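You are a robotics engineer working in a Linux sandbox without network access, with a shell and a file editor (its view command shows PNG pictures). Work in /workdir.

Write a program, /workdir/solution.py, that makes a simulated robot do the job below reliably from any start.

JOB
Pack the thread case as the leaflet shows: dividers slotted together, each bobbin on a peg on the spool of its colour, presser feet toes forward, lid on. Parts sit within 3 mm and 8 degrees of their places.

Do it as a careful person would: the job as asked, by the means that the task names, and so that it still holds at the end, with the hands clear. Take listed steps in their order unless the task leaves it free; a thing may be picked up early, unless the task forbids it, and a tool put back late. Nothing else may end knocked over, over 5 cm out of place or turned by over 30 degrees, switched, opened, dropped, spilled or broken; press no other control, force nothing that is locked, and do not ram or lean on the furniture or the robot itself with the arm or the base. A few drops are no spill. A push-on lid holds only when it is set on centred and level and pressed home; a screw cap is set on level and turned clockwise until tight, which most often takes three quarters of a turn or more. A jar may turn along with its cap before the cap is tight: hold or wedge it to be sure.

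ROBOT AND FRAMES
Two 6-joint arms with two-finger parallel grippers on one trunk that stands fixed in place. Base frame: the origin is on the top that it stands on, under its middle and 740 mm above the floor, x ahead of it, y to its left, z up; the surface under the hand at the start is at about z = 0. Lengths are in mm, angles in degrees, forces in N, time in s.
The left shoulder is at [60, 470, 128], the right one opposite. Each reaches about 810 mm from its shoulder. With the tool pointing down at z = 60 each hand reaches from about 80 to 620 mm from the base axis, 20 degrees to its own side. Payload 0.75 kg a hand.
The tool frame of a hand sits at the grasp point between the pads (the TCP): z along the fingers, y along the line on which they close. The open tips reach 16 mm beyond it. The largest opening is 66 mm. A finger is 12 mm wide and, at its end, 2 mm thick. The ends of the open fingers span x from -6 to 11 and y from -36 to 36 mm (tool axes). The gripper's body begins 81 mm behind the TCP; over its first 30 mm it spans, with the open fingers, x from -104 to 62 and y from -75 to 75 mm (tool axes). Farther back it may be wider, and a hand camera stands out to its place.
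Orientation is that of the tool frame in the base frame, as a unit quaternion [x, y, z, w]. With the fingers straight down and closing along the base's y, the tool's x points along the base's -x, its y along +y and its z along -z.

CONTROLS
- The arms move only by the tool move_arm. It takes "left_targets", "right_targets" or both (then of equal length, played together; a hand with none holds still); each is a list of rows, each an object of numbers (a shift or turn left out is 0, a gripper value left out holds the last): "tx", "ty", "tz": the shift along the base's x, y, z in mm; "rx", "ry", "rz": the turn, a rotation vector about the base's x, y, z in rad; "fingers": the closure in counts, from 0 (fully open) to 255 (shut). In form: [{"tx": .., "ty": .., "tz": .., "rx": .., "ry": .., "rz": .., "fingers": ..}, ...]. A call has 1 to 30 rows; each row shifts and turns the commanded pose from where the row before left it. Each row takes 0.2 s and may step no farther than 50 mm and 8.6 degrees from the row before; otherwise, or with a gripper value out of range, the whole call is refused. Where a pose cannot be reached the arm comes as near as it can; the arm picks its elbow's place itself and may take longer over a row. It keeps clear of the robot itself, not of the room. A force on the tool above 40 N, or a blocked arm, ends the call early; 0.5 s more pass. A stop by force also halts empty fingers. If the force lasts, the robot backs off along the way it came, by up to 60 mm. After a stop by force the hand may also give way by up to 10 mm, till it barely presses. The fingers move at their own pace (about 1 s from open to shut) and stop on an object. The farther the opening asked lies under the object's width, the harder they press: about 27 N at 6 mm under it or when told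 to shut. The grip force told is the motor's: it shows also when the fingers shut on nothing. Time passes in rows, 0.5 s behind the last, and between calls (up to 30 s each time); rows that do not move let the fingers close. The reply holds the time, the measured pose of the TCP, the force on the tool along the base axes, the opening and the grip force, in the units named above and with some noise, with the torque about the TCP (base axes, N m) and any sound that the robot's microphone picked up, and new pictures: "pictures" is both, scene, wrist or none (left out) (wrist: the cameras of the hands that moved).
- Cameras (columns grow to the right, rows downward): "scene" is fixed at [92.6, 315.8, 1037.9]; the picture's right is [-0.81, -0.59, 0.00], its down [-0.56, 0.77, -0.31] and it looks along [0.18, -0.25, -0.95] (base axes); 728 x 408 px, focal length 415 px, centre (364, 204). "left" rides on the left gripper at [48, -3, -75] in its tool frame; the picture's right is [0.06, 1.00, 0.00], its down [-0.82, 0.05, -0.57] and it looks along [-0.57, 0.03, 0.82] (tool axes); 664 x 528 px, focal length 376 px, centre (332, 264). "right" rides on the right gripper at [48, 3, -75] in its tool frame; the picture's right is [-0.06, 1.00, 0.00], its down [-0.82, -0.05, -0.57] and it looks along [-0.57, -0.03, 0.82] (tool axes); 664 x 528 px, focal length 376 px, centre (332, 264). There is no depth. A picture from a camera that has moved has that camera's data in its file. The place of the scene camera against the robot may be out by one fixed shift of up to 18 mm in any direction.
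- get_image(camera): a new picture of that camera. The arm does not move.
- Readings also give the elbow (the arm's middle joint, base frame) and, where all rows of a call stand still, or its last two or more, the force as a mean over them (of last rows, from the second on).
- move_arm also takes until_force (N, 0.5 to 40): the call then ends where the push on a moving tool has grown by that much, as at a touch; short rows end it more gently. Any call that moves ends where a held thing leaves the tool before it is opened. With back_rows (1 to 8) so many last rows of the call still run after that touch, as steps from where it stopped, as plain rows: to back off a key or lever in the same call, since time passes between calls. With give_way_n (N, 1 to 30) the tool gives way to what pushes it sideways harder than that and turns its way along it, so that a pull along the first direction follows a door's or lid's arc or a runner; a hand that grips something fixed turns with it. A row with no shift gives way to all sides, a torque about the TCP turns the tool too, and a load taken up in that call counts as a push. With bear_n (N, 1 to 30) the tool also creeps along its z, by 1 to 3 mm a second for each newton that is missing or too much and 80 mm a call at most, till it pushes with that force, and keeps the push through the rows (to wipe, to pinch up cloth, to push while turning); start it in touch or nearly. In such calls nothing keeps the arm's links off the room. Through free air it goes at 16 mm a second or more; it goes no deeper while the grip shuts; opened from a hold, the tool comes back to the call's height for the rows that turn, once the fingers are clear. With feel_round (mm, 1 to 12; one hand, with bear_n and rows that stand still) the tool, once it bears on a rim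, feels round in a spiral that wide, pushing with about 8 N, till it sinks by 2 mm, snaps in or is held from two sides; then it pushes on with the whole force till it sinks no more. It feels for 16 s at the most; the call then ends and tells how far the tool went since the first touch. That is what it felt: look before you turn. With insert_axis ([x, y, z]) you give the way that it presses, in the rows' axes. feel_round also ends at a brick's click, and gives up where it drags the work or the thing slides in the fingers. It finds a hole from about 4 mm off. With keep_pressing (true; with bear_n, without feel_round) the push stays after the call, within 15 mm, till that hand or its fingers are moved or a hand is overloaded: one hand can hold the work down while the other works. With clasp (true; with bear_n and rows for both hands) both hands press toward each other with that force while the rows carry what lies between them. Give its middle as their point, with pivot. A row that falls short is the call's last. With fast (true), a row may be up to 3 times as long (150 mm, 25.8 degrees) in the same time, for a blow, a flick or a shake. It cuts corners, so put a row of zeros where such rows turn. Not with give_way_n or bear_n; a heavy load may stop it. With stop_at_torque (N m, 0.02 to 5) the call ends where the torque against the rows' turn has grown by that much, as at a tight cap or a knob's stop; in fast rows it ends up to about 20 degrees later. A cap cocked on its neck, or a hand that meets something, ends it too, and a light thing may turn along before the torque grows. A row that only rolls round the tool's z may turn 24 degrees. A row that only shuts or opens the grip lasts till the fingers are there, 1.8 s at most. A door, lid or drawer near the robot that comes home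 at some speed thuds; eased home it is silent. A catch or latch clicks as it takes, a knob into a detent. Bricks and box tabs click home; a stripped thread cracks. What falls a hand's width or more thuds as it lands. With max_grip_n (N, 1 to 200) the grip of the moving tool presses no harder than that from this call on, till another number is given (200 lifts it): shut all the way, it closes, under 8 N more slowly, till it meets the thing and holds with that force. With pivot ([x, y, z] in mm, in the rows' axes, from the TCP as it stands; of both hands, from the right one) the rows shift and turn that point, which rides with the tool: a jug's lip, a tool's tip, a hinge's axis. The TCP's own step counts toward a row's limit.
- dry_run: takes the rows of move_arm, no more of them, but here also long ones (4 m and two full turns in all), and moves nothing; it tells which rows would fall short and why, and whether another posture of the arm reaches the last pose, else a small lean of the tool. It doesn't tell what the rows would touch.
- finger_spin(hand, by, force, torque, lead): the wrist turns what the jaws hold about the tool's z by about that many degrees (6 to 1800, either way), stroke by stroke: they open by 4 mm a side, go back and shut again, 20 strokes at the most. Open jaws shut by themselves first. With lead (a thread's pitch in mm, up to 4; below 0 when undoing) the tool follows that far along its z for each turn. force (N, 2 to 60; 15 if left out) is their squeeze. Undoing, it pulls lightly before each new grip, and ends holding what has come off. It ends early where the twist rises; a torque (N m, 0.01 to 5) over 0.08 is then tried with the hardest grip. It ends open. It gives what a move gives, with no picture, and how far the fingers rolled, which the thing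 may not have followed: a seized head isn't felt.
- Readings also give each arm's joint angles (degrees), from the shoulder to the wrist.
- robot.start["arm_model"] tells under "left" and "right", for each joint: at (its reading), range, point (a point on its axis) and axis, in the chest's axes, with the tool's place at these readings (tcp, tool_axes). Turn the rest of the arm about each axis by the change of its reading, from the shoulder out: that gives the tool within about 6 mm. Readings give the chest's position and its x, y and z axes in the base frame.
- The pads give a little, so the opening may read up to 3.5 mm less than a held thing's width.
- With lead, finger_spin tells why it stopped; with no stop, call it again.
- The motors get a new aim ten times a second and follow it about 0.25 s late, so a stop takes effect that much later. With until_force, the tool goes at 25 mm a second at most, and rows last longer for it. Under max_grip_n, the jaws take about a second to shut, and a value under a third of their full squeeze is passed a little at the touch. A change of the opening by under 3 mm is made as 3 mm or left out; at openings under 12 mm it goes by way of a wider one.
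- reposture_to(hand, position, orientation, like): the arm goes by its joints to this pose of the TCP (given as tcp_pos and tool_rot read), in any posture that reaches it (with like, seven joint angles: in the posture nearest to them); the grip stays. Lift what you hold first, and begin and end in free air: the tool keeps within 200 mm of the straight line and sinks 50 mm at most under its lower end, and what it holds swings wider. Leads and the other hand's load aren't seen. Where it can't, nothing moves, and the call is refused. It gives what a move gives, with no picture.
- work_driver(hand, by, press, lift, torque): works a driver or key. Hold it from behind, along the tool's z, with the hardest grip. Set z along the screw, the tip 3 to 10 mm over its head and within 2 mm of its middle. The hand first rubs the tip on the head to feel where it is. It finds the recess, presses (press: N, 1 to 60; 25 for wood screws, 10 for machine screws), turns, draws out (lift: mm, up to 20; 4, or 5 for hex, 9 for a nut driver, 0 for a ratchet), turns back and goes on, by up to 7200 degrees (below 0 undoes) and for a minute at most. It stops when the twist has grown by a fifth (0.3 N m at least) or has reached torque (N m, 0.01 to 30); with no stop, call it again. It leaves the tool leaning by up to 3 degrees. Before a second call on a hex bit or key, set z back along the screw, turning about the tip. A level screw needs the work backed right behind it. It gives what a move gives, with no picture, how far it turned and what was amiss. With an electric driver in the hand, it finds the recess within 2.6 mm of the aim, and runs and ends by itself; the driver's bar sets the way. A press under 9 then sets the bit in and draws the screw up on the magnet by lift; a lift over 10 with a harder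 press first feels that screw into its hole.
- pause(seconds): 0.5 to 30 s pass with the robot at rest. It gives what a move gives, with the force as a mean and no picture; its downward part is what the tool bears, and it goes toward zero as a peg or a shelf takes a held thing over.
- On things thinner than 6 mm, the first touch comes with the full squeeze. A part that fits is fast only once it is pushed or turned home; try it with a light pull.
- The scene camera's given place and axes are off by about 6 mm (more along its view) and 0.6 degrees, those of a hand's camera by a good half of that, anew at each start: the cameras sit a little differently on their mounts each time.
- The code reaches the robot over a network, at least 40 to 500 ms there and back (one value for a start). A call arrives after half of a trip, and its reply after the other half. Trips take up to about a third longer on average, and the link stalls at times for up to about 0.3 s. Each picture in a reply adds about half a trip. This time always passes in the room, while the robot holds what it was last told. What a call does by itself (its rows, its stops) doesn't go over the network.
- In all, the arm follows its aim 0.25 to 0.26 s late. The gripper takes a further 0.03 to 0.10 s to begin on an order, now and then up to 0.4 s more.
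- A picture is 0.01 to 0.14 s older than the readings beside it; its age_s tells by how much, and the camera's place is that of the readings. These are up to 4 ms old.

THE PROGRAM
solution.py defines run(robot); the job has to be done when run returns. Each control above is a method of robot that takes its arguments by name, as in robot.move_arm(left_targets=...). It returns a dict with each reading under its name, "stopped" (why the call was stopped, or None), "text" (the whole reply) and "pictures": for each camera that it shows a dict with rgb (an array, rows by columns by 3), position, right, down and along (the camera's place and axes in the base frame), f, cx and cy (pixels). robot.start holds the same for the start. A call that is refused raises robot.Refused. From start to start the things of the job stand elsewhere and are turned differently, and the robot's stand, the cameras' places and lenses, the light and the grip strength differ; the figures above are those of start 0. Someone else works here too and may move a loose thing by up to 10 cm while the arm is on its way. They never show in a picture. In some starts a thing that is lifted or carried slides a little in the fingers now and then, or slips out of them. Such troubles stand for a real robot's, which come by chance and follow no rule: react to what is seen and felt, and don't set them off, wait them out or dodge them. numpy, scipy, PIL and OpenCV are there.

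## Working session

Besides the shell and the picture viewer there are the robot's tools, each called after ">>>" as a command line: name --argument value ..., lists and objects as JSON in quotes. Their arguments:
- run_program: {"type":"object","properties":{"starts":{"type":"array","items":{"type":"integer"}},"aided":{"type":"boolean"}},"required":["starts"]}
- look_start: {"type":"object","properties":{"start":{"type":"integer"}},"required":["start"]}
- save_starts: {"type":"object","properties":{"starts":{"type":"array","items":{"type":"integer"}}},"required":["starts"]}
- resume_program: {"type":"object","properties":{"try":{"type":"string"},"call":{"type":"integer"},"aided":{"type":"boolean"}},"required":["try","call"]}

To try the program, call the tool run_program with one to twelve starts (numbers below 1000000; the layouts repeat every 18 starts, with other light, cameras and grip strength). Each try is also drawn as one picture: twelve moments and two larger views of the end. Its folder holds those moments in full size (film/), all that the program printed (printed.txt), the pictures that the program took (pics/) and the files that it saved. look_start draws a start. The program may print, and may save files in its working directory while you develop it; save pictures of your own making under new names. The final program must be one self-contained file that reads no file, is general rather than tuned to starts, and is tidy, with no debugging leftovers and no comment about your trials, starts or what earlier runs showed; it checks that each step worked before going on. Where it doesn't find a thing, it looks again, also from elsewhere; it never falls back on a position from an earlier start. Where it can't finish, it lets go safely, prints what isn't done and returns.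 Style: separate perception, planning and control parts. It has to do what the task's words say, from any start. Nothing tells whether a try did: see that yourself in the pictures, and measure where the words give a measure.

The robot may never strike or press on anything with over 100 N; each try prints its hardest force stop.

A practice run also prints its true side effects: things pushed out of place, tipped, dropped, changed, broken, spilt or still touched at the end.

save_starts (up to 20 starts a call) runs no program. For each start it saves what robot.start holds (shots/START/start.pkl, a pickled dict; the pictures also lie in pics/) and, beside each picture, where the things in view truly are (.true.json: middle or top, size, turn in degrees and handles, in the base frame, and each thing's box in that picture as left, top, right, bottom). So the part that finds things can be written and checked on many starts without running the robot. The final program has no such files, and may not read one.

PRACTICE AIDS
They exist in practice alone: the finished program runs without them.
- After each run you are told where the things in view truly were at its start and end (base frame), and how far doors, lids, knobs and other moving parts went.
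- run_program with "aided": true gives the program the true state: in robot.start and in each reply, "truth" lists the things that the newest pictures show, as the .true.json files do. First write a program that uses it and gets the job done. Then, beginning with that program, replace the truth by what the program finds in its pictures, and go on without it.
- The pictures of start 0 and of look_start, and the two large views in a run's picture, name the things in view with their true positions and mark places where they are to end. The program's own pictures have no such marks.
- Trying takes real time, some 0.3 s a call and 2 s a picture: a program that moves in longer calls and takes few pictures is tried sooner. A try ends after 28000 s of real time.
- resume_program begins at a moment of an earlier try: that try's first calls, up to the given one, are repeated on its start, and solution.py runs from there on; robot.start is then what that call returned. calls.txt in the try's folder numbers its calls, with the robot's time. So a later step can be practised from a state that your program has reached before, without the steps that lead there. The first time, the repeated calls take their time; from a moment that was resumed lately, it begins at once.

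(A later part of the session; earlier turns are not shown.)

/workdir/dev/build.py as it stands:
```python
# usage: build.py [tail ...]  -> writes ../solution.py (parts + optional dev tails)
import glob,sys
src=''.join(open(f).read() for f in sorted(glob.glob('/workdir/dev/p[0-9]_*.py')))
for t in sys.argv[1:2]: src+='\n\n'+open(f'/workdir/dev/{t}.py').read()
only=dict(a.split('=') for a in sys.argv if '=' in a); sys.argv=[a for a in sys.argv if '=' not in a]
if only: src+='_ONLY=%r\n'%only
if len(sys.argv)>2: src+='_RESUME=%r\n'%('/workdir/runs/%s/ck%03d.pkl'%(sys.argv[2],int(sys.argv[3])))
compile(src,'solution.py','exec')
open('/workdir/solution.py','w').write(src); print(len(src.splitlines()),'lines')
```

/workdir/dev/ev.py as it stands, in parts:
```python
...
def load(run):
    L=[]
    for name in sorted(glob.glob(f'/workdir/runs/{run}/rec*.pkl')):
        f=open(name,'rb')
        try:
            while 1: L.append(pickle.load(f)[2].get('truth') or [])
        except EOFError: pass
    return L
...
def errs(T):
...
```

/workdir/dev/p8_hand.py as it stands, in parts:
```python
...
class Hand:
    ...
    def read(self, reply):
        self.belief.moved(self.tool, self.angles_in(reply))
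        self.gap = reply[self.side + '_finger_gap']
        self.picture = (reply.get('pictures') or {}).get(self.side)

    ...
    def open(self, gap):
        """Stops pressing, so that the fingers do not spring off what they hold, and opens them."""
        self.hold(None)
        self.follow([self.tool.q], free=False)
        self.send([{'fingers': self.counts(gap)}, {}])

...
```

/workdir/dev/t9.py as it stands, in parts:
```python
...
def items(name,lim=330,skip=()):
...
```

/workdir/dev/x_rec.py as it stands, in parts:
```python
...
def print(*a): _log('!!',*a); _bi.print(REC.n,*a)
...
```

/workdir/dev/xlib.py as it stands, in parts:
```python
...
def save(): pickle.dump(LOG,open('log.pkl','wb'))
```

>>> run_program --starts '[5015,5004,5005,5006,5007,5009,5012,5014,5017,5018]'

```text
start 5015: the program ran to its end; ended at 1085 s after 450 calls; force stops 0; side effects: none; picture: runs/031_start5015/film.png
truly, at the start (base frame, mm): thread case middle [235.0, -126.0, 15.0], turned -7.0 degrees; long divider middle [436.0, 226.0, 22.0], turned -96.0 degrees; short divider middle [356.0, 234.0, 22.0], turned -96.0 degrees; short divider middle [396.0, 230.0, 22.0], turned -96.0 degrees; red spool middle [444.0, 379.0, 29.0], turned -137.0 degrees; bobbin peg middle [266.0, 249.0, 19.0], turned -168.0 degrees; red bobbin middle [203.0, 143.0, 30.0], turned -72.0 degrees; teal spool middle [211.0, 15.0, 29.0], turned -171.0 degrees; bobbin peg middle [297.0, 44.0, 19.0], turned 119.0 degrees; teal bobbin middle [168.0, 253.0, 30.0], turned -72.0 degrees; purple spool middle [362.0, 28.0, 29.0], turned -30.0 degrees; bobbin peg middle [427.0, 67.0, 19.0], turned 137.0 degrees; purple bobbin middle [185.0, 198.0, 30.0], turned -72.0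 degrees; foot block middle [229.0, -343.0, 19.0], turned 98.0 degrees; gold presser foot middle [200.0, -443.0, 19.0], turned 113.0 degrees; white presser foot middle [127.0, -270.0, 19.0], turned 106.0 degrees
truly, at the end (base frame, mm): thread case middle [238.0, -126.0, 15.0], turned -6.0 degrees; long divider middle [238.0, -126.0, 18.0], turned -7.0 degrees; short divider middle [271.0, -130.0, 18.0], turned -97.0 degrees; short divider middle [204.0, -122.0, 18.0], turned -96.0 degrees; red spool middle [175.0, -87.0, 35.0], turned -111.0 degrees; bobbin peg middle [242.0, -95.0, 67.0], turned -95.0 degrees; red bobbin middle [175.0, -87.0, 79.0], turned 12.0 degrees; teal spool middle [242.0, -95.0, 35.0], turned -178.0 degrees; bobbin peg middle [308.0, -103.0, 67.0], turned 110.0 degrees; teal bobbin middle [242.0, -95.0, 79.0], turned -127.0 degrees; purple spool middle [307.0, -103.0, 35.0], turned -37.0 degrees; purple bobbin middle [308.0, -103.0, 79.0], turned -173.0 degrees; foot block middle [234.0, -155.0, 25.0], turned 173.0 degrees; gold presser foot middle [216.0, -153.0, 53.0], turned -7.0 degrees; white presser foot middle [235.0, -155.0, 53.0], turned -7.0 degrees; black presser foot middle [253.0, -156.0, 53.0], turned -7.0 degrees
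the right arm stopped: stopped in row 5 (right hand): the held thing left the tool; the commanded pose is now the measured one
the black foot does not go home
The thread case is packed.

start 5004: the program ran to its end; ended at 1113 s after 561 calls; force stops 0; side effects: none; picture: runs/031_start5004/film.png
truly, at the start (base frame, mm): thread case middle [347.0, 40.0, 15.0], turned -92.0 degrees; long divider middle [446.0, 374.0, 22.0], turned -88.0 degrees; short divider middle [366.0, 372.0, 22.0], turned -88.0 degrees; short divider middle [406.0, 373.0, 22.0], turned -88.0 degrees; red spool middle [432.0, 192.0, 29.0], turned 88.0 degrees; bobbin peg middle [243.0, 43.0, 19.0], turned -1.0 degrees; red bobbin middle [299.0, 281.0, 30.0], turned -78.0 degrees; teal spool middle [328.0, 201.0, 29.0], turned -170.0 degrees; bobbin peg middle [313.0, -210.0, 19.0], turned 67.0 degrees; teal bobbin middle [275.0, 395.0, 30.0], turned -78.0 degrees; purple spool middle [117.0, 176.0, 29.0], turned -143.0 degrees; bobbin peg middle [241.0, 211.0, 19.0], turned -79.0 degrees; purple bobbin middle [287.0, 338.0, 30.0], turned -78.0 degrees; foot block middle [298.0, -285.0, 19.0], turned -78.0 degrees; gold presser foot middle [455.0, -80.0, 19.0], turned 175.0 degrees; white presser foot middle [181.0, -178.0, 19.0], turned 65.0 degrees
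truly, at the end (base frame, mm): thread case middle [349.0, 39.0, 15.0], turned -92.0 degrees; long divider middle [350.0, 39.0, 18.0], turned -92.0 degrees; short divider middle [348.0, 5.0, 18.0], turned 178.0 degrees; short divider middle [350.0, 73.0, 18.0], turned 179.0 degrees; red spool middle [383.0, 106.0, 35.0], turned 72.0 degrees; bobbin peg middle [383.0, 106.0, 67.0], turned 58.0 degrees; red bobbin middle [383.0, 106.0, 79.0], turned -91.0 degrees; teal spool middle [381.0, 38.0, 35.0], turned -127.0 degrees; bobbin peg middle [380.0, -31.0, 67.0], turned 4.0 degrees; teal bobbin middle [381.0, 37.0, 79.0], turned -1.0 degrees; purple spool middle [380.0, -31.0, 35.0], turned -6.0 degrees; bobbin peg middle [381.0, 37.0, 67.0], turned -65.0 degrees; purple bobbin middle [379.0, -30.0, 79.0], turned 11.0 degrees; foot block middle [321.0, 40.0, 25.0], turned -91.0 degrees; gold presser foot middle [321.0, 59.0, 53.0], turned -91.0 degrees; white presser foot middle [321.0, 41.0, 53.0], turned -91.0 degrees
the left arm stopped: stopped in row 4 (left hand): the held thing left the tool; the commanded pose is now the measured one
the peg does not go home
the gold foot does not go home
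The thread case is packed.

start 5005: the program ran to its end; ended at 983 s after 499 calls; force stops 0; side effects: none; picture: runs/031_start5005/film.png
truly, at the start (base frame, mm): thread case middle [210.0, -29.0, 15.0], turned 2.0 degrees; long divider middle [518.0, 230.0, 22.0], turned -90.0 degrees; short divider middle [438.0, 230.0, 22.0], turned -90.0 degrees; short divider middle [478.0, 230.0, 22.0], turned -90.0 degrees; red spool middle [432.0, 358.0, 29.0], turned -46.0 degrees; bobbin peg middle [380.0, 136.0, 19.0], turned -13.0 degrees; red bobbin middle [150.0, 103.0, 30.0], turned -100.0 degrees; teal spool middle [419.0, 57.0, 29.0], turned 124.0 degrees; bobbin peg middle [275.0, -253.0, 19.0], turned 5.0 degrees; teal bobbin middle [170.0, 218.0, 30.0], turned -100.0 degrees; purple spool middle [325.0, 194.0, 29.0], turned 161.0 degrees; bobbin peg middle [498.0, 102.0, 19.0], turned -11.0 degrees; purple bobbin middle [160.0, 160.0, 30.0], turned -100.0 degrees; foot block middle [341.0, -227.0, 19.0], turned 176.0 degrees; gold presser foot middle [199.0, -253.0, 19.0], turned 107.0 degrees; white presser foot middle [299.0, -351.0, 19.0], turned 162.0 degrees
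truly, at the end (base frame, mm): thread case middle [210.0, -31.0, 15.0], turned 2.0 degrees; long divider middle [210.0, -30.0, 18.0], turned -178.0 degrees; short divider middle [244.0, -29.0, 18.0], turned -88.0 degrees; short divider middle [176.0, -32.0, 18.0], turned 92.0 degrees; red spool middle [143.0, -1.0, 35.0], turned -103.0 degrees; red bobbin middle [143.0, -2.0, 79.0], turned -103.0 degrees; teal spool middle [208.0, 0.0, 35.0], turned 111.0 degrees; teal bobbin middle [209.0, 0.0, 79.0], turned -103.0 degrees; purple spool middle [276.0, 3.0, 35.0], turned 149.0 degrees; bobbin peg middle [276.0, 2.0, 67.0], turned 5.0 degrees; purple bobbin middle [276.0, 3.0, 79.0], turned -85.0 degrees; foot block middle [212.0, -60.0, 25.0], turned 3.0 degrees; gold presser foot middle [194.0, -60.0, 53.0], turned 2.0 degrees; white presser foot middle [212.0, -59.0, 53.0], turned 3.0 degrees; black presser foot middle [231.0, -58.0, 53.0], turned 2.0 degrees; oil bottle middle [144.0, -65.0, 45.0], turned -103.0 degrees
the teal spool is not where it was
the peg does not go home
The thread case is packed.

start 5006: the program ran to its end; ended at 1100 s after 485 calls; force stops 0; side effects: none; picture: runs/031_start5006/film.png
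truly, at the start (base frame, mm): thread case middle [290.0, -8.0, 15.0], turned -93.0 degrees; long divider middle [423.0, 295.0, 22.0], turned -105.0 degrees; short divider middle [346.0, 316.0, 22.0], turned -105.0 degrees; short divider middle [384.0, 306.0, 22.0], turned -105.0 degrees; red spool middle [359.0, 161.0, 29.0], turned -87.0 degrees; bobbin peg middle [434.0, -113.0, 19.0], turned -127.0 degrees; red bobbin middle [267.0, 207.0, 30.0], turned -84.0 degrees; teal spool middle [220.0, 409.0, 29.0], turned -134.0 degrees; bobbin peg middle [404.0, -26.0, 19.0], turned 154.0 degrees; teal bobbin middle [254.0, 322.0, 30.0], turned -84.0 degrees; purple spool middle [170.0, 101.0, 29.0], turned 105.0 degrees; bobbin peg middle [282.0, 143.0, 19.0], turned -136.0 degrees; purple bobbin middle [261.0, 264.0, 30.0], turned -84.0 degrees; foot block middle [260.0, -347.0, 19.0], turned 163.0 degrees; gold presser foot middle [141.0, -230.0, 19.0], turned 15.0 degrees; white presser foot middle [349.0, -407.0, 19.0], turned 180.0 degrees
truly, at the end (base frame, mm): thread case middle [290.0, -10.0, 15.0], turned -94.0 degrees; long divider middle [290.0, -9.0, 18.0], turned -94.0 degrees; short divider middle [288.0, -43.0, 18.0], turned 176.0 degrees; short divider middle [293.0, 25.0, 18.0], turned 176.0 degrees; red spool middle [326.0, 54.0, 35.0], turned -106.0 degrees; bobbin peg middle [317.0, -79.0, 67.0], turned -114.0 degrees; red bobbin middle [326.0, 55.0, 79.0], turned -94.0 degrees; teal spool middle [321.0, -13.0, 35.0], turned -72.0 degrees; bobbin peg middle [321.0, -12.0, 67.0], turned 167.0 degrees; teal bobbin middle [321.0, -13.0, 79.0], turned -30.0 degrees; purple spool middle [316.0, -79.0, 35.0], turned 92.0 degrees; bobbin peg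 middle [326.0, 55.0, 67.0], turned -139.0 degrees; purple bobbin middle [317.0, -79.0, 79.0], turned 36.0 degrees; foot block middle [263.0, -6.0, 25.0], turned 86.0 degrees; gold presser foot middle [263.0, 12.0, 53.0], turned -94.0 degrees; white presser foot middle [262.0, -7.0, 53.0], turned -94.0 degrees
the purple bobbin does not go home
The thread case is packed.

start 5007: the program ran to its end; ended at 1010 s after 455 calls; force stops 0; side effects: none; picture: runs/031_start5007/film.png
truly, at the start (base frame, mm): thread case middle [376.0, 26.0, 15.0], turned 89.0 degrees; long divider middle [518.0, 330.0, 22.0], turned -90.0 degrees; short divider middle [438.0, 330.0, 22.0], turned -90.0 degrees; short divider middle [478.0, 330.0, 22.0], turned -90.0 degrees; red spool middle [470.0, 450.0, 29.0], turned 65.0 degrees; bobbin peg middle [255.0, 165.0, 19.0], turned -120.0 degrees; red bobbin middle [174.0, 191.0, 30.0], turned -65.0 degrees; teal spool middle [329.0, 271.0, 29.0], turned -123.0 degrees; bobbin peg middle [496.0, 61.0, 29.0], turned -94.0 degrees; teal bobbin middle [125.0, 296.0, 30.0], turned -65.0 degrees; purple spool middle [369.0, 424.0, 29.0], turned 79.0 degrees; bobbin peg middle [506.0, 187.0, 19.0], turned -152.0 degrees; purple bobbin middle [149.0, 243.0, 30.0], turned -65.0 degrees; foot block middle [44.0, -164.0, 19.0], turned -165.0 degrees; gold presser foot middle [253.0, -111.0, 19.0], turned 173.0 degrees; white presser foot middle [260.0, 63.0, 19.0], turned 148.0 degrees
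truly, at the end (base frame, mm): thread case middle [376.0, 26.0, 15.0], turned 89.0 degrees; long divider middle [376.0, 26.0, 18.0], turned -91.0 degrees; short divider middle [376.0, 60.0, 18.0], turned 179.0 degrees; short divider middle [375.0, -8.0, 18.0], turned 179.0 degrees; red spool middle [344.0, -40.0, 35.0], turned 93.0 degrees; red bobbin middle [343.0, -41.0, 79.0], turned -4.0 degrees; teal spool middle [344.0, 27.0, 35.0], turned -170.0 degrees; bobbin peg middle [346.0, 94.0, 67.0], turned -101.0 degrees; teal bobbin middle [344.0, 27.0, 79.0], turned -46.0 degrees; purple spool middle [346.0, 94.0, 35.0], turned 33.0 degrees; bobbin peg middle [344.0, 27.0, 67.0], turned -122.0 degrees; purple bobbin middle [346.0, 93.0, 79.0], turned -46.0 degrees; foot block middle [404.0, 24.0, 25.0], turned -91.0 degrees; gold presser foot middle [404.0, 6.0, 53.0], turned 89.0 degrees; white presser foot middle [405.0, 23.0, 53.0], turned 89.0 degrees; black presser foot middle [404.0, 43.0, 53.0], turned 89.0 degrees
the peg does not go home
The thread case is packed.

start 5009: the program ran to its end; ended at 1119 s after 486 calls; force stops 0; side effects: none; picture: runs/031_start5009/film.png
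truly, at the start (base frame, mm): thread case middle [343.0, 54.0, 15.0], turned 89.0 degrees; long divider middle [447.0, 426.0, 22.0], turned -78.0 degrees; short divider middle [368.0, 409.0, 22.0], turned -78.0 degrees; short divider middle [407.0, 418.0, 22.0], turned -78.0 degrees; red spool middle [138.0, 174.0, 29.0], turned -67.0 degrees; bobbin peg middle [447.0, 130.0, 10.0], turned 50.0 degrees; red bobbin middle [268.0, 308.0, 30.0], turned -95.0 degrees; teal spool middle [360.0, 218.0, 29.0], turned -105.0 degrees; bobbin peg middle [239.0, 50.0, 19.0], turned -71.0 degrees; teal bobbin middle [279.0, 424.0, 30.0], turned -95.0 degrees; purple spool middle [458.0, 234.0, 29.0], turned -20.0 degrees; bobbin peg middle [450.0, -31.0, 19.0], turned -10.0 degrees; purple bobbin middle [273.0, 366.0, 30.0], turned -95.0 degrees; foot block middle [100.0, -187.0, 19.0], turned -144.0 degrees; gold presser foot middle [256.0, -168.0, 19.0], turned -179.0 degrees; white presser foot middle [199.0, -185.0, 19.0], turned 94.0 degrees
truly, at the end (base frame, mm): thread case middle [346.0, 51.0, 15.0], turned 89.0 degrees; long divider middle [346.0, 51.0, 18.0], turned -91.0 degrees; short divider middle [346.0, 85.0, 18.0], turned 178.0 degrees; short divider middle [345.0, 17.0, 18.0], turned 179.0 degrees; red spool middle [313.0, -16.0, 35.0], turned 2.0 degrees; red bobbin middle [313.0, -16.0, 79.0], turned -14.0 degrees; teal spool middle [315.0, 51.0, 35.0], turned -152.0 degrees; bobbin peg middle [317.0, 118.0, 67.0], turned -57.0 degrees; teal bobbin middle [314.0, 51.0, 79.0], turned -135.0 degrees; purple spool middle [317.0, 119.0, 35.0], turned -21.0 degrees; bobbin peg middle [314.0, 51.0, 67.0], turned 80.0 degrees; purple bobbin middle [317.0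, 119.0, 79.0], turned -121.0 degrees; foot block middle [374.0, 50.0, 25.0], turned 89.0 degrees; gold presser foot middle [373.0, 31.0, 53.0], turned 88.0 degrees; white presser foot middle [374.0, 51.0, 53.0], turned 89.0 degrees; black presser foot middle [374.0, 70.0, 53.0], turned 89.0 degrees
the left arm stopped: stopped in row 5 (left hand): the held thing left the tool; the commanded pose is now the measured one
the pin tin does not go home
The thread case is packed.

start 5012: the program ran to its end; ended at 775 s after 310 calls; force stops 0; side effects: none; picture: runs/031_start5012/film.png
truly, at the start (base frame, mm): thread case middle [293.0, -7.0, 15.0], turned -93.0 degrees; long divider middle [463.0, 302.0, 22.0], turned -99.0 degrees; short divider middle [384.0, 314.0, 22.0], turned -99.0 degrees; short divider middle [423.0, 308.0, 22.0], turned -99.0 degrees; red spool middle [402.0, 166.0, 29.0], turned 99.0 degrees; bobbin peg middle [416.0, 73.0, 29.0], turned -85.0 degrees; red bobbin middle [230.0, 203.0, 30.0], turned -108.0 degrees; teal spool middle [150.0, -72.0, 29.0], turned -88.0 degrees; bobbin peg middle [398.0, -100.0, 19.0], turned 28.0 degrees; teal bobbin middle [266.0, 313.0, 30.0], turned -108.0 degrees; purple spool middle [271.0, 390.0, 29.0], turned 109.0 degrees; bobbin peg middle [132.0, 5.0, 19.0], turned -84.0 degrees; purple bobbin middle [248.0, 258.0, 30.0], turned -108.0 degrees; foot block middle [58.0, -313.0, 19.0], turned -101.0 degrees; gold presser foot middle [239.0, -172.0, 19.0], turned 122.0 degrees; white presser foot middle [207.0, -246.0, 19.0], turned -164.0 degrees
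truly, at the end (base frame, mm): thread case middle [294.0, -13.0, 15.0], turned -93.0 degrees; long divider middle [299.0, -13.0, 18.0], turned -90.0 degrees; short divider middle [128.0, 159.0, 12.0], turned -180.0 degrees; short divider middle [421.0, 308.0, 22.0], turned -98.0 degrees; red spool middle [402.0, 166.0, 29.0], turned 99.0 degrees; bobbin peg middle [416.0, 73.0, 29.0], turned -85.0 degrees; red bobbin middle [230.0, 203.0, 30.0], turned -108.0 degrees; teal spool middle [150.0, -72.0, 29.0], turned -88.0 degrees; bobbin peg middle [398.0, -100.0, 19.0], turned 28.0 degrees; teal bobbin middle [266.0, 313.0, 30.0], turned -108.0 degrees; purple spool middle [271.0, 390.0, 29.0], turned 109.0 degrees; bobbin peg middle [132.0, 5.0, 19.0], turned -84.0 degrees; purple bobbin middle [248.0, 258.0, 30.0], turned -108.0 degrees; foot block middle [58.0, -313.0, 19.0], turned -101.0 degrees; gold presser foot middle [239.0, -172.0, 19.0], turned 122.0 degrees; white presser foot middle [207.0, -246.0, 19.0], turned -164.0 degrees
the left arm stopped: stopped in row 6 (left hand): the held thing left the tool; the commanded pose is now the measured one
the short divider does not go home
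the short divider does not go home
the short divider does not go home
the short divider does not go home
the short divider does not go home
the short divider does not go home
the short divider is not where it was
the short divider does not go home
the short divider does not go home
the short divider does not go home
the short divider could not be put in its place
Not in place: long divider, short divider, short divider, red spool, teal spool, purple spool, peg, peg, peg, red bobbin, teal bobbin, purple bobbin, foot block, oil bottle, pin tin, gold foot, white foot, black foot, lid

start 5014: the program ran to its end; ended at 1046 s after 499 calls; force stops 0; side effects: none; picture: runs/031_start5014/film.png
truly, at the start (base frame, mm): thread case middle [238.0, -37.0, 15.0], turned 62.0 degrees; long divider middle [507.0, 231.0, 22.0], turned -89.0 degrees; short divider middle [427.0, 229.0, 22.0], turned -89.0 degrees; short divider middle [467.0, 230.0, 22.0], turned -89.0 degrees; red spool middle [455.0, 339.0, 29.0], turned -13.0 degrees; bobbin peg middle [693.0, 205.0, 19.0], turned -127.0 degrees; red bobbin middle [260.0, 144.0, 30.0], turned -91.0 degrees; teal spool middle [277.0, 382.0, 29.0], turned 17.0 degrees; bobbin peg middle [454.0, 75.0, 19.0], turned -90.0 degrees; teal bobbin middle [262.0, 260.0, 30.0], turned -91.0 degrees; purple spool middle [164.0, 194.0, 29.0], turned 74.0 degrees; bobbin peg middle [378.0, 205.0, 19.0], turned -4.0 degrees; purple bobbin middle [261.0, 202.0, 30.0], turned -91.0 degrees; foot block middle [230.0, -403.0, 19.0], turned -15.0 degrees; gold presser foot middle [559.0, -305.0, 19.0], turned -151.0 degrees; white presser foot middle [341.0, -365.0, 19.0], turned 68.0 degrees
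truly, at the end (base frame, mm): thread case middle [238.0, -34.0, 15.0], turned 62.0 degrees; long divider middle [238.0, -34.0, 18.0], turned -118.0 degrees; short divider middle [222.0, -65.0, 18.0], turned -28.0 degrees; short divider middle [254.0, -5.0, 18.0], turned 152.0 degrees; red spool middle [180.0, -79.0, 35.0], turned -5.0 degrees; bobbin peg middle [242.0, 40.0, 67.0], turned 163.0 degrees; red bobbin middle [179.0, -80.0, 79.0], turned 148.0 degrees; teal spool middle [211.0, -19.0, 35.0], turned -45.0 degrees; bobbin peg middle [211.0, -19.0, 67.0], turned -118.0 degrees; teal bobbin middle [211.0, -19.0, 79.0], turned -118.0 degrees; purple spool middle [243.0, 40.0, 35.0], turned 76.0 degrees; bobbin peg middle [180.0, -80.0, 67.0], turned -62.0 degrees; purple bobbin middle [242.0, 39.0, 79.0], turned -102.0 degrees; foot block middle [263.0, -48.0, 25.0], turned 62.0 degrees; white presser foot middle [263.0, -47.0, 53.0], turned 62.0 degrees; black presser foot middle [272.0, -31.0, 53.0], turned 62.0 degrees
the short divider does not go home
the oil bottle does not go home
The thread case is packed.

start 5017: the program ran to its end; ended at 967 s after 432 calls; force stops 0; side effects: none; picture: runs/031_start5017/film.png
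truly, at the start (base frame, mm): thread case middle [276.0, 51.0, 15.0], turned -29.0 degrees; long divider middle [455.0, 338.0, 22.0], turned -119.0 degrees; short divider middle [385.0, 377.0, 22.0], turned -119.0 degrees; short divider middle [420.0, 358.0, 22.0], turned -119.0 degrees; red spool middle [486.0, 200.0, 29.0], turned -64.0 degrees; bobbin peg middle [419.0, 127.0, 10.0], turned -90.0 degrees; red bobbin middle [292.0, 233.0, 30.0], turned -87.0 degrees; teal spool middle [585.0, 360.0, 29.0], turned -177.0 degrees; bobbin peg middle [387.0, -94.0, 19.0], turned 143.0 degrees; teal bobbin middle [285.0, 348.0, 30.0], turned -87.0 degrees; purple spool middle [99.0, 322.0, 29.0], turned -116.0 degrees; bobbin peg middle [442.0, -70.0, 19.0], turned -141.0 degrees; purple bobbin middle [288.0, 290.0, 30.0], turned -87.0 degrees; foot block middle [174.0, -301.0, 19.0], turned -119.0 degrees; gold presser foot middle [198.0, -147.0, 19.0], turned -110.0 degrees; white presser foot middle [358.0, -146.0, 19.0], turned -83.0 degrees
truly, at the end (base frame, mm): thread case middle [274.0, 55.0, 15.0], turned -29.0 degrees; long divider middle [275.0, 55.0, 18.0], turned 151.0 degrees; short divider middle [304.0, 38.0, 18.0], turned -119.0 degrees; short divider middle [245.0, 71.0, 18.0], turned -119.0 degrees; red spool middle [230.0, 113.0, 35.0], turned -92.0 degrees; bobbin peg middle [349.0, 50.0, 67.0], turned -108.0 degrees; red bobbin middle [231.0, 113.0, 79.0], turned -104.0 degrees; teal spool middle [290.0, 82.0, 35.0], turned 141.0 degrees; bobbin peg middle [231.0, 113.0, 67.0], turned -49.0 degrees; teal bobbin middle [291.0, 82.0, 79.0], turned -118.0 degrees; purple spool middle [349.0, 50.0, 35.0], turned -40.0 degrees; bobbin peg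 middle [291.0, 82.0, 67.0], turned -33.0 degrees; purple bobbin middle [349.0, 50.0, 79.0], turned -104.0 degrees; foot block middle [260.0, 30.0, 25.0], turned 152.0 degrees; gold presser foot middle [243.0, 38.0, 53.0], turned -29.0 degrees; white presser foot middle [261.0, 30.0, 53.0], turned -28.0 degrees
the red spool is not where it was
the peg does not go home
The thread case is packed.

start 5018: the program ran to its end; ended at 1149 s after 534 calls; force stops 0; side effects: none; picture: runs/031_start5018/film.png
truly, at the start (base frame, mm): thread case middle [264.0, 16.0, 15.0], turned 2.0 degrees; long divider middle [517.0, 321.0, 22.0], turned -91.0 degrees; short divider middle [437.0, 322.0, 22.0], turned -91.0 degrees; short divider middle [477.0, 322.0, 22.0], turned -91.0 degrees; red spool middle [312.0, 505.0, 29.0], turned -23.0 degrees; bobbin peg middle [67.0, 131.0, 19.0], turned 69.0 degrees; red bobbin middle [346.0, 247.0, 30.0], turned -76.0 degrees; teal spool middle [460.0, 158.0, 29.0], turned -144.0 degrees; bobbin peg middle [413.0, 64.0, 10.0], turned 83.0 degrees; teal bobbin middle [318.0, 360.0, 30.0], turned -76.0 degrees; purple spool middle [402.0, 495.0, 29.0], turned 50.0 degrees; bobbin peg middle [195.0, 143.0, 19.0], turned 151.0 degrees; purple bobbin middle [332.0, 303.0, 30.0], turned -76.0 degrees; foot block middle [256.0, -338.0, 19.0], turned 110.0 degrees; gold presser foot middle [154.0, -378.0, 19.0], turned -91.0 degrees; white presser foot middle [167.0, -243.0, 19.0], turned -47.0 degrees
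truly, at the end (base frame, mm): thread case middle [263.0, 16.0, 15.0], turned 2.0 degrees; long divider middle [263.0, 17.0, 18.0], turned 2.0 degrees; short divider middle [229.0, 16.0, 18.0], turned 92.0 degrees; short divider middle [296.0, 18.0, 18.0], turned 92.0 degrees; red spool middle [195.0, 44.0, 35.0], turned -96.0 degrees; bobbin peg middle [262.0, 47.0, 67.0], turned 85.0 degrees; red bobbin middle [195.0, 44.0, 79.0], turned -102.0 degrees; teal spool middle [262.0, 47.0, 35.0], turned -172.0 degrees; bobbin peg middle [195.0, 44.0, 67.0], turned 87.0 degrees; teal bobbin middle [263.0, 47.0, 79.0], turned -117.0 degrees; purple spool middle [329.0, 51.0, 35.0], turned 7.0 degrees; bobbin peg middle [328.0, 51.0, 67.0], turned 169.0 degrees; purple bobbin middle [328.0, 51.0, 79.0], turned -103.0 degrees; foot block middle [264.0, -13.0, 25.0], turned -177.0 degrees; gold presser foot middle [245.0, -14.0, 53.0], turned 2.0 degrees; white presser foot middle [263.0, -13.0, 53.0], turned 3.0 degrees
the long divider does not go home
the foot block is not where it was
The thread case is packed.
```

```bash
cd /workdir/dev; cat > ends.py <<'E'
# ends.py RUNGLOB : the last hand picture of each try
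import glob,sys
from PIL import Image,ImageDraw
rs=sorted(glob.glob(f'/workdir/runs/{sys.argv[1]}_start*')); M=Image.new('RGB',(4*400,318*((len(rs)+3)//4)))
for i,r in enumerate(rs):
    f=[p for p in sorted(glob.glob(r+'/pics/*.png')) if 'scene' not in p][-int(sys.argv[2]) if len(sys.argv)>2 else -1]
    im=Image.open(f).convert('RGB').crop((120,0,544,337)).rotate(180).resize((400,318),Image.LANCZOS); ImageDraw.Draw(im).text((4,4),r.split('start')[-1],fill='yellow'); M.paste(im,(i%4*400,i//4*318))
M.save('/workdir/v/a.png')
E
python ends.py 031; ls ../runs/031_start5012/pics | grep png | sed -n '17,45p' | tr '\n' ' '; sed -n '22,50p' ../runs/031_start5012/calls.txt | tr '\n' ';' | sed 's/ s move_arm/ m/g'
```

```text
027_right.png 028_right.png 029_scene.png 031_left.png 033_left.png 038_left.png 042_left.png 045_scene.png 046_left.png 048_left.png 049_left.png 050_left.png 051_left.png 053_left.png 054_left.png 055_left.png 061_left.png 063_left.png 080_left.png 081_scene.png 082_left.png 083_left.png 088_left.png 089_left.png 101_left.png 102_left.png 109_left.png 110_left.png 111_left.png 22 90.2 s get_image;23 93.7 m;24 98.1 m;25 100.2 m;26 102.0 m;27 103.6 m;28 105.2 m;29 107.5 m;30 108.5 m;31 109.4 s reposture_to;32 110.8 m;33 117.0 m;34 117.0 s get_image;35 125.6 m;36 126.9 m;37 128.6 m;38 130.2 m;39 140.1 m;40 141.8 m;41 146.2 m;42 148.3 m;43 150.4 m;44 151.4 m;45 152.6 m;46 154.1 m;47 158.0 m;48 160.0 m;49 161.9 m;50 162.9 m;
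```

View /workdir/v/a.png

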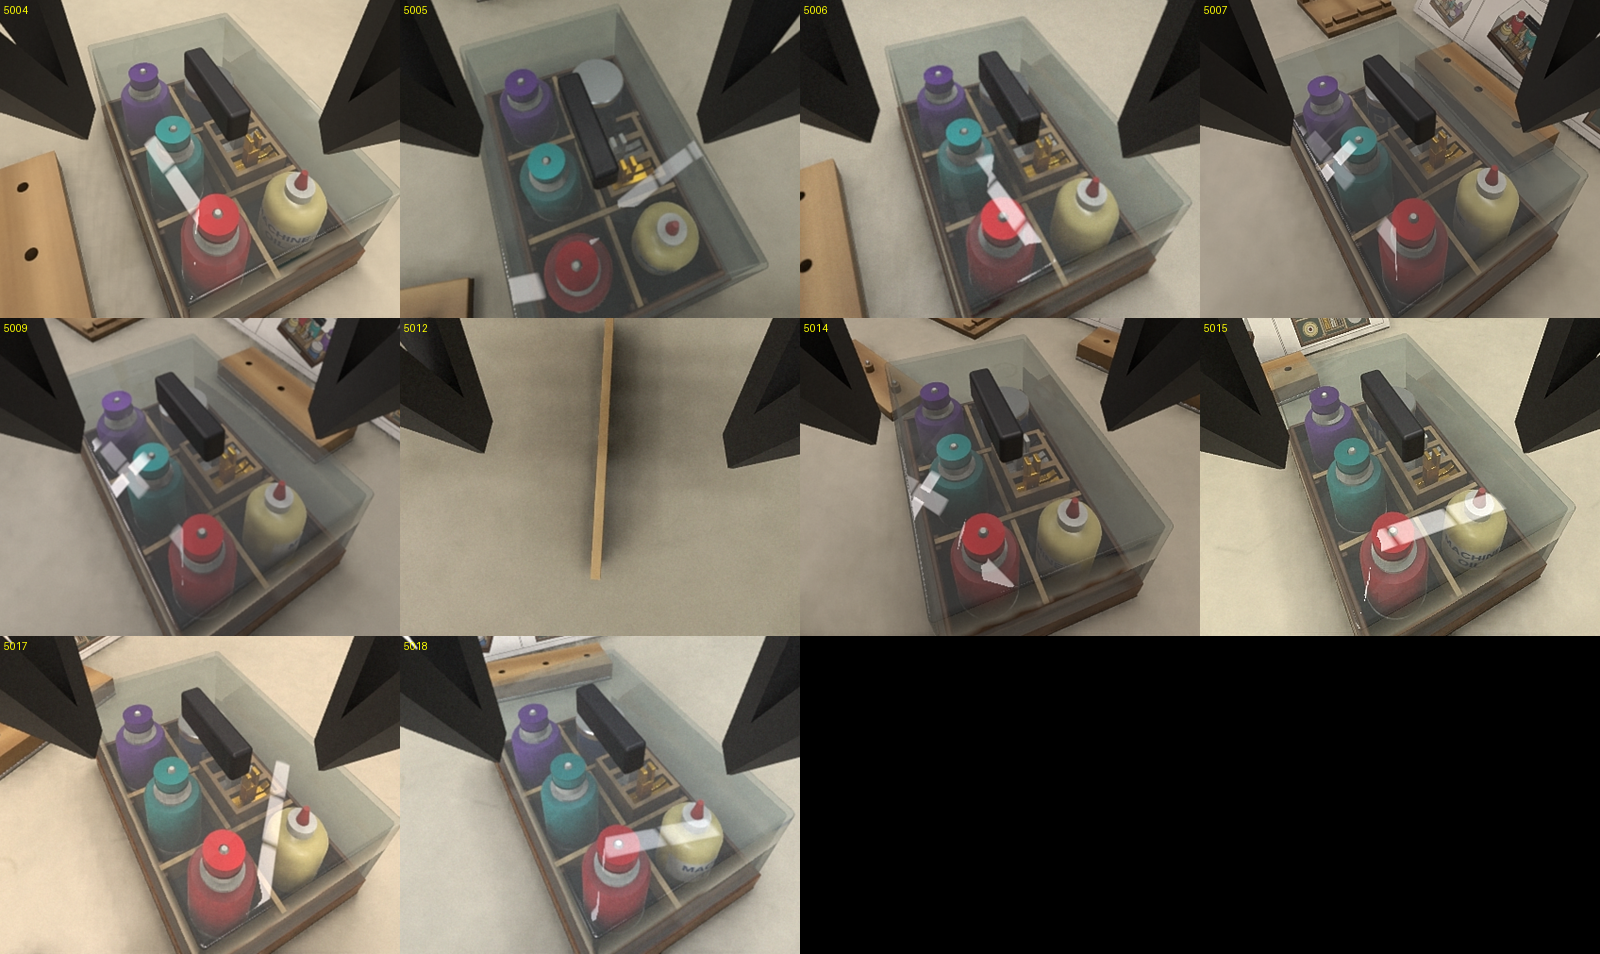

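```bash
cd /workdir/dev; cat > pics.py <<'E'
# pics.py RUN cols width n... : pictures by their numbers
import glob,sys
from PIL import Image,ImageDraw
c,w=int(sys.argv[2]),int(sys.argv[3]); ns=sys.argv[4:]; h=int(w*528/664); M=Image.new('RGB',(c*w,h*((len(ns)+c-1)//c)))
for i,n in enumerate(ns):
    im=Image.open(glob.glob(f'/workdir/runs/{sys.argv[1]}/pics/{int(n):03d}_*.png')[0]).convert('RGB'); im.thumbnail((w,h),Image.LANCZOS); ImageDraw.Draw(im).text((4,4),n,fill='yellow'); M.paste(im,(i%c*w,i//c*h))
M.save('/workdir/v/a.png')
E
python pics.py 031_start5012 3 450 42 49 50 55 61 63 80 88 89;  sed -n '50,62p' ../runs/031_start5012/calls.txt | tr '\n' ';' | sed 's/ s move_arm/ m/g'
```

```text
50 162.9 m;51 163.9 m;52 164.8 m;53 171.5 m;54 178.1 m;55 180.8 m;56 182.2 m;57 188.6 m;58 189.8 m;59 190.8 m;60 192.4 m;61 193.8 m;62 195.0 m;
```

View /workdir/v/a.png

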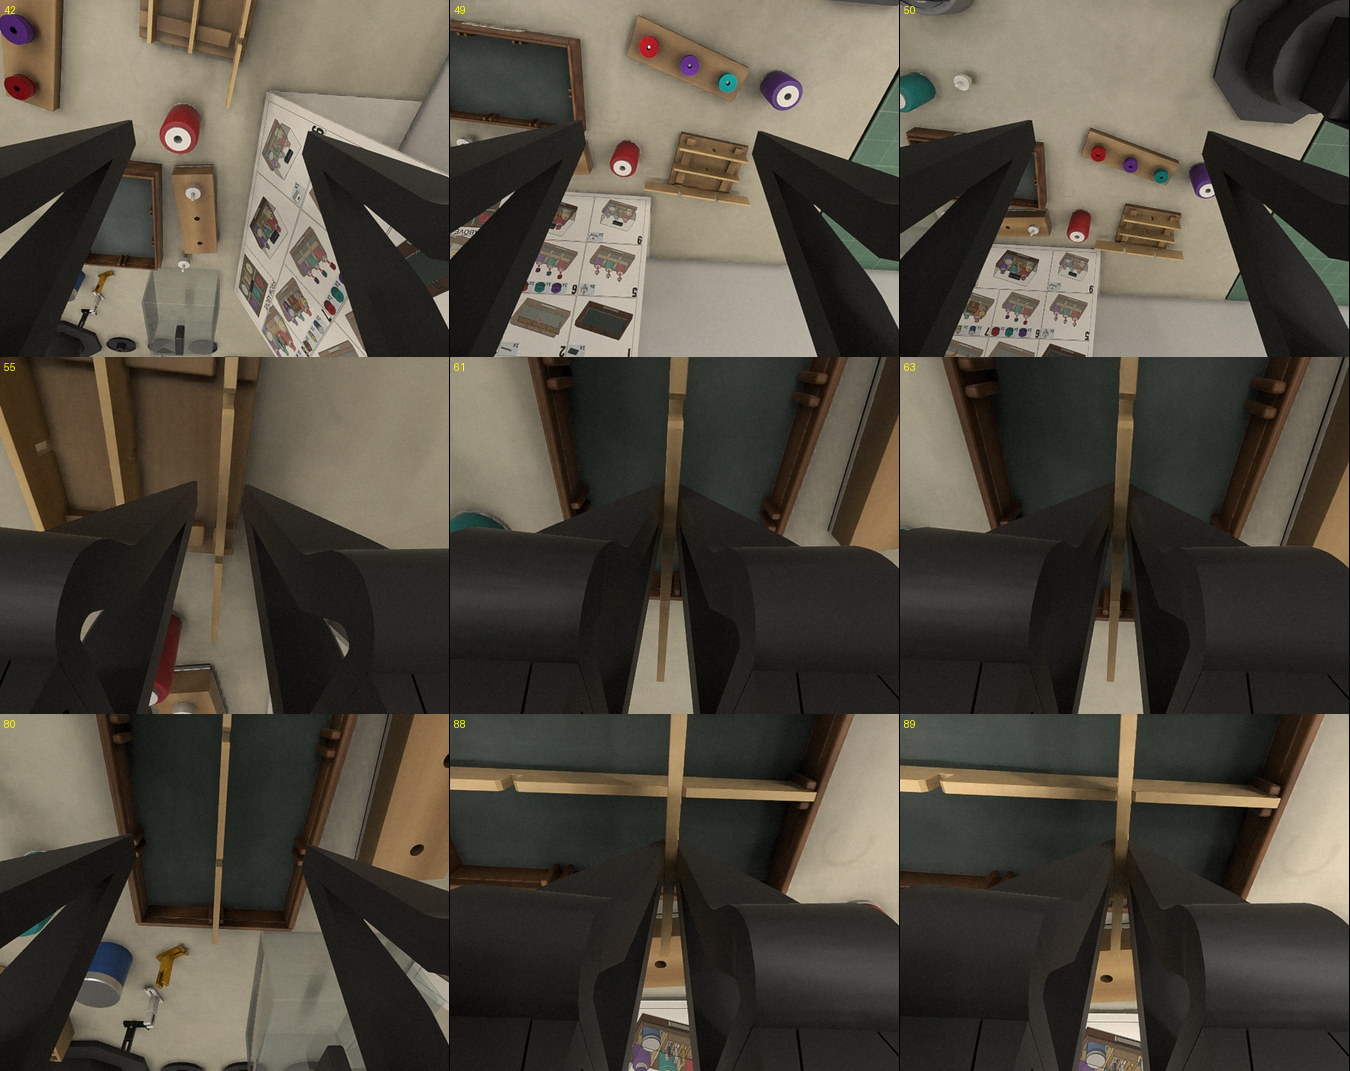

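```bash
cd /workdir/dev; cat > fe.py <<'E'
# fe.py RUNGLOB : final true errors per kind (aided runs)
from ev import *
import collections
S=collections.defaultdict(list)
for r in sorted(glob.glob(f'/workdir/runs/{sys.argv[1]}_start*')):
    if 'packed' not in open(r+'/printed.txt').read(): continue
    run=r.split('/')[-1]; L=load(run); E={}
    for T in L[-14:]:
        for nm,e,t,y in errs(T): E[nm]=e
    for nm,e in E.items(): S[nm.split()[-1]].append(e)
    big=['%s %.1f,%.1f'%(nm,*e[:2]) for nm,e in E.items() if np.linalg.norm(e)>2.3]
    if big: print(run,big)
for k,v in S.items(): v=np.array(v); print(k,len(v),'mean',np.round(v.mean(0),2),'sd',np.round(v.std(0),2),'max %.1f'%np.linalg.norm(v,axis=1).max())
E
timeout 570 python fe.py '0[23][0349]'
```

```text
023_start100 ['black presser foot -2.2,-1.1']
023_start103 ['pin tin 1.8,1.7']
023_start93 ['white presser foot -2.5,0.5']
024_start119 ['red bobbin 1.2,2.3', 'gold presser foot 0.6,2.4']
024_start120 ['oil bottle -0.4,2.4']
029_start136 ['oil bottle -2.0,1.1']
029_start139 ['purple bobbin 0.1,2.7']
030_start132 ['purple bobbin 1.6,1.8']
030_start142 ['teal bobbin 0.4,2.5']
030_start147 ['white presser foot -2.5,-0.5']
divider 78 mean [0.12 0.38 0.  ] sd [0.56 0.47 0.  ] max 1.9
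spool 117 mean [0.07 0.5  0.  ] sd [0.61 0.71 0.  ] max 2.2
peg 39 mean [0.13 0.41 0.  ] sd [0.53 0.9  0.  ] max 2.2
bobbin 117 mean [0.25 0.52 0.  ] sd [0.74 0.85 0.  ] max 2.7
block 39 mean [-0.05  0.12  0.  ] sd [0.78 0.66 0.  ] max 1.8
foot 108 mean [-0.16  0.15  0.  ] sd [1.03 0.78 0.  ] max 2.6
bottle 32 mean [ 0.02 -0.05  0.  ] sd [0.7 1.1 0. ] max 2.4
tin 34 mean [0.27 0.23 0.5 ] sd [0.86 0.82 0.  ] max 2.6
```

```bash
cd /workdir/dev; cat > t.py <<'E'
import glob,re,ev,numpy as np,collections
picks=collections.Counter(); runs=0
for r in sorted(glob.glob('/workdir/runs/0*_start*/log.txt')):
    log=open(r).read(); run=r.split('/')[-2]; runs+=1
    P=[(int(n),nm) for n,nm in re.findall(r'(\d+) +PICK (.*?) (?:left|right)',log)]
    for n,nm in P: picks[nm.split()[-1]]+=1
    for n in re.findall(r'(\d+) +STOPPED[^\n]*left the tool',log):
        n=int(n); before=[nm for k,nm in P if k<n]; out=''
        try:
            T=ev.load(run); nm=before[-1].split()
            for t in T[n+2:n+6]:
                for x in t:
                    if x['name'].endswith(nm[-1]) and (len(nm)==1 or x['name'].startswith(nm[0])) and (nm[-1]!='peg' or x.get('tilt')): out='z%d tilt %d'%(x['centre'][2],x.get('tilt',0))
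        except Exception as e: out='?'
        print(run,n,len(before),before[-1:],out)
print(runs,picks)
E
python t.py; sed -n '/^class Grip/,$p' p2_parts.py
```

```text
019_start43 351 20 ['foot block'] z25 tilt 0
022_start84 94 5 ['red spool'] z29 tilt 0
022_start86 97 5 ['teal spool'] z29 tilt 0
022_start88 78 4 ['red spool'] z29 tilt 0
022_start88 437 21 ['lid'] 
024_start109 105 5 ['teal spool'] z35 tilt 0
024_start112 386 20 ['black foot'] 
029_start129 319 16 ['oil bottle'] 
029_start129 443 22 ['black foot'] 
030_start127 283 14 ['foot block'] z19 tilt 0
030_start137 448 21 ['lid'] 
96 Counter({'divider': 382, 'spool': 220, 'peg': 198, 'foot': 195, 'bobbin': 171, 'block': 79, 'lid': 75, 'tin': 65, 'bottle': 62})
class Grip:
    """Where the pads press on a part, by what yaw from its y axis they close, and how wide it is there.

    A grip across corners is not square: it will do to move the part on the table, but not to fit it.
    """

    def __init__(self, point, yaw, width, cost=0.0):
        self.point, self.yaw, self.width, self.cost = np.array(point, float), yaw, width, cost
        self.square = yaw % 90 == 0


class Kind:
    """A sort of part: its shape, its symmetry, the ways it can lie and the ways to hold it.

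    Its lips are the heights over its seat at which it may catch. It is captive if the seat holds it on all sides.
    """

    def __init__(self, shape, folds=1, tumbles=(), grips=(), force=15.0, lips=(), captive=False, mass=0.0):
        self.shape, self.grips, self.force, self.lips, self.captive = shape, grips, force, lips, captive
        self.turns = np.array([standing(0, 0, 0, yaw) for yaw in np.arange(0, 360, 15 if shape.round else 360 / folds)])
        self.mark, self.loads, self.rests, self.mass = shape, [[]], [np.eye(4)], mass
        for axis, angle in tumbles:
            turn = spin(axis, angle)
            self.rests.append(pose(np.r_[-(turn @ shape.middle)[:2], -(shape.hull @ turn[2]).min()], turn))
        low, high = shape.hull.min(0), shape.hull.max(0)
        self.sole = np.array([low, (*high[:2], 0)]) * (not shape.round)
        self.long = shape.radius > 50
        self.skin = lattice(np.c_[low, high], 15) if self.long else shape.hull


def divider_kind(shape, offsets):
    grips = [Grip((s * x, 0, 14), 0, 4, x / 40) for x in offsets for s in ((-1, 1) if x else (1,))]
    return Kind(shape, 2, [(0, 90), (0, 180)], grips, force=27, lips=[23, 11.5], captive=True)


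def spool_kind(colour):
    return Kind(spool_shape(colour), 1, [(1, 90), (1, 180)], [Grip((0, 0, 38), 0, 43.5), Grip((0, 0, 46), 0, 43.5, 0.6)])


def bobbin_kind(colour):
    grips = [Grip((0, 0, 4), 0, 25), Grip((0, 0, 6.5), 0, 25, 0.5)]
    return Kind(bobbin_shape(colour), 1, [(1, 90)], grips, force=20, lips=[14], captive=True)


def foot_kind(colour):
    grips = [Grip((0, 5.4, z), yaw, width, cost) for z, cost in ((20, 0), (27, 0.3), (33, 0.8))
             for yaw, width in ((90, 7.7), (0, 10.8))]
    for side in (-1, 1):
        grips += [Grip((0, 5.4, 20), 45 * side, 13.1, 4), Grip((3.7 * side, 5.4, 19), 0, 10.8, 2)]
    return Kind(foot_shape(colour), 1, [(1, 93), (1, -93), (0, -101), (0, 119)], grips, force=25, lips=[10], captive=True)


POLE = Kind(Shape(cones=[(0, 8, 52, 52, BLACK), (8, 600, 34, 34, BLACK)]))
ARM_BASE = Kind(Shape(cones=[(0, 22, 108, 108, BLACK), (22, 170, 86, 86, BLACK)]))
BACK_WALL = Kind(Shape([((x, x + 200), (186, 260), (0, 600), PLASTER) for x in range(-800, 800, 200)]))
NEXT_WORKPLACE = Kind(Shape([((555, 1000), (-600, 0), (0, 60), TABLE)]
                            + [((555, 1000), (0, 3), (z, z + 77), PAPER, SLANT) for z in range(0, 308, 77)]))
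CASE = Kind(case_shape())
LEAFLET = Kind(leaflet_shape())
RACK = Kind(rack_shape(), 2)
BOBBIN_STRIP = Kind(Shape([((-83, 83), (-25.5, 25.5), (0, 16), darker(OAK, 0.93))]), 2)
PEG_STRIP = Kind(Shape([((-82, 82), (-27.7, 27.7), (0, 26), OAK)]), 2)
LONG_DIVIDER = divider_kind(divider_shape(98.5, (-WALL, WALL), 1), (0, 18, 55, 78))
SHORT_DIVIDER = divider_kind(divider_shape(59.5, (0,), -1), (16, 25, 42))
DIVIDERS = LONG_DIVIDER, SHORT_DIVIDER
SPOOLS = {'red': spool_kind(RED), 'teal': spool_kind(TEAL), 'purple': spool_kind(PURPLE)}
BOBBINS = {'red': bobbin_kind(RED), 'teal': bobbin_kind(TEAL), 'purple': bobbin_kind(PURPLE)}
FEET = {'gold': foot_kind(GOLD), 'white': foot_kind(STEEL), 'black': foot_kind(BLACK)}
PEG = Kind(peg_shape(), 1, [(1, 66), (1, 90), (1, 120)], [Grip((0, 0, 23.7), 0, 21)], force=20, lips=[16], captive=True)
OIL = Kind(oil_shape(), 1, [(1, 90)], [Grip((0, 0, 35), 0, 42), Grip((0, 0, 41), 0, 42, 0.6)], force=10)
TIN = Kind(tin_shape(), 1, [(1, 90), (1, 180)], [Grip((0, 0, 32), 0, 46), Grip((0, 0, 39), 0, 46, 0.6)])
BLOCK = Kind(block_shape(), 2, [(0, 90), (1, 90), (0, 180)],
             [Grip((0, 0, 31), 0, 46), Grip((0, 0, 31), 90, 59, 0.4), Grip((0, 0, 34), 90, 59, 0.8),
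              Grip((0, 0, 16), 0, 46, 5)], force=20, lips=[23])
HANDLE = ((-36, 36), (-7.8, 7.8), (73, 97.7), BLACK)
LID = Kind(Shape([((-107.8, 107.8), (-68.6, 68.6), (0, 73), GLASS), HANDLE]), 2, (), [Grip((0, 0, 83), 0, 16)],
           force=27, lips=[7.5], mass=0.55)
LID.mark = Shape([HANDLE])

RACK_SLOTS = [standing(0, y, 10) for y in (-40, 0, 40)]
BOBBIN_POSTS = [standing(x, 0, 24) for x in (-58, 0, 58)]
RACK.loads = [[(kind.shape, slot) for kind, slot in zip((SHORT_DIVIDER, SHORT_DIVIDER, LONG_DIVIDER), RACK_SLOTS)]]
BOBBIN_STRIP.loads = [[(kind.shape, BOBBIN_POSTS[i - first]) for i, kind in enumerate(BOBBINS.values())] for first in range(3)]
SEATS = [(RACK, RACK_SLOTS, (LONG_DIVIDER, SHORT_DIVIDER)),
         (BOBBIN_STRIP, BOBBIN_POSTS, tuple(BOBBINS.values())),
         (PEG_STRIP, [standing(x, 0, 10) for x in (-56, 0, 56)], (PEG,))]
```

```bash
cd /workdir/dev; python build.py x_rec "5012=long"; cat x_rec.py | cut -c1-210 | sed -n '1,200p' | grep -n "ONLY\|def " | head -50; grep -n "def rack_shape" -A8 p2_parts.py; grep -n "def divider_shape" -A8 p2_parts.py
```

```text
2684 lines
4:def yaw_of(t):
8:def wrap(degrees, period=360.0):
13:    def __init__(s,robot):
16:    def put(s,name,kw,rep):
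22:    def __getattr__(s,name):
24:        def call(**kw):
31:def _log(*a): _bi.print(REC.n,*a,file=REC.log,flush=True)
32:def print(*a): _log('!!',*a); _bi.print(REC.n,*a)
33:def _f(v): return '['+' '.join('%.1f'%x for x in v)+']'
34:def _wrap(cls,name,after=None,before=None):
36:    def g(self,*a,**k):
49:def _m0(W,v,th,*a,**k): _M.clear(); return W.belief.guess(v.camera,th)[0]
50:def _m1(W,r,b,v,th,loose=False,wary=False,least=0):
57:def _truth(th):
61:def _wb(H,r,b,v,hand,pl,wary):
67:def _named():
71:def _save(J,th,pl):
74:        def persistent_id(s,o): return ids.get(id(o))
79:def _load(path):
82:        def persistent_load(s,k): return d[k]
85:def _off(th): o=inverse(th.place.pose)@th.pose; return _f(np.r_[apply(o-np.eye(4),(0,0,th.kind.shape.middle[2])),tilt_of(o),wrap(yaw_of(o),360/len(th.kind.turns))*(not th.kind.shape.round)])
88:_ONLY={}; _bring=Job.bring
89:def _b2(J,th,pl):
90:    if _re.search(_ONLY.get(_os.getcwd().split('start')[-1],''),th.name): return _bring(J,th,pl)
98:def _g1(h,r,b,goal,*a,**k):
103:def _things(J): return [J.case,J.lid,J.leaflet,J.block,*J.cans,*J.dividers,*J.pegs,*J.spools,*J.bobbins,*J.feet,*J.holders,J.world.table,J.world,J.handler,J.world.belief,*J.hands,J.world.things[0],J]
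105:def _event(cls,name):
107:    def g(self,*a,**k):
111:                def persistent_id(s,o): return ('view',o.tag) if isinstance(o,View) else 'Place' if o is Place else ids.get(id(o))
126:def surveyed_job(robot):
133:def _f2(J,things,spots):
138:def _lid_truth(J):
150:def run(robot):
44:def rack_shape():
45-    spans = ((-54, -42.6), (-37.4, -2.6), (2.6, 37.4), (42.6, 54))
46-    return Shape([((-60, 60), (-56, 56), (0, 10), darker(OAK, 0.75))]
47-                 + [((x - 6.8, x + 6.8), y, (10, 17.7), darker(OAK, 0.85)) for x in (-42, 42) for y in spans])
48-
49-
50-def divider_shape(half, notches, side):
51-    """A plate with chamfered notches in its upper (side 1) or lower (side -1) half."""
52-    ends = np.r_[-half, np.add.outer(notches, (-2.6, 2.6)).ravel(), half]
50:def divider_shape(half, notches, side):
51-    """A plate with chamfered notches in its upper (side 1) or lower (side -1) half."""
52-    ends = np.r_[-half, np.add.outer(notches, (-2.6, 2.6)).ravel(), half]
53-    inward = np.r_[0, np.tile((-1.5, 1.5), len(notches)), 0]
54-    back, root, neck, mouth = 12 + side * np.array([-12, -0.5, 10.5, 12])
55-    boxes = [((-half, half), (-2, 2), (back, root), BEECH)]
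56-    boxes += [(x, (-2, 2), z, BEECH)
57-              for xs, z in ((ends, (root, neck)), (ends + inward, (neck, mouth))) for x in xs.reshape(-1, 2)]
58-    return Shape(boxes + [((-1.06, 1.06), (-2, 2), (-1.06, 1.06), BEECH, pose((x, 0, neck), spin(1, 45)))
```

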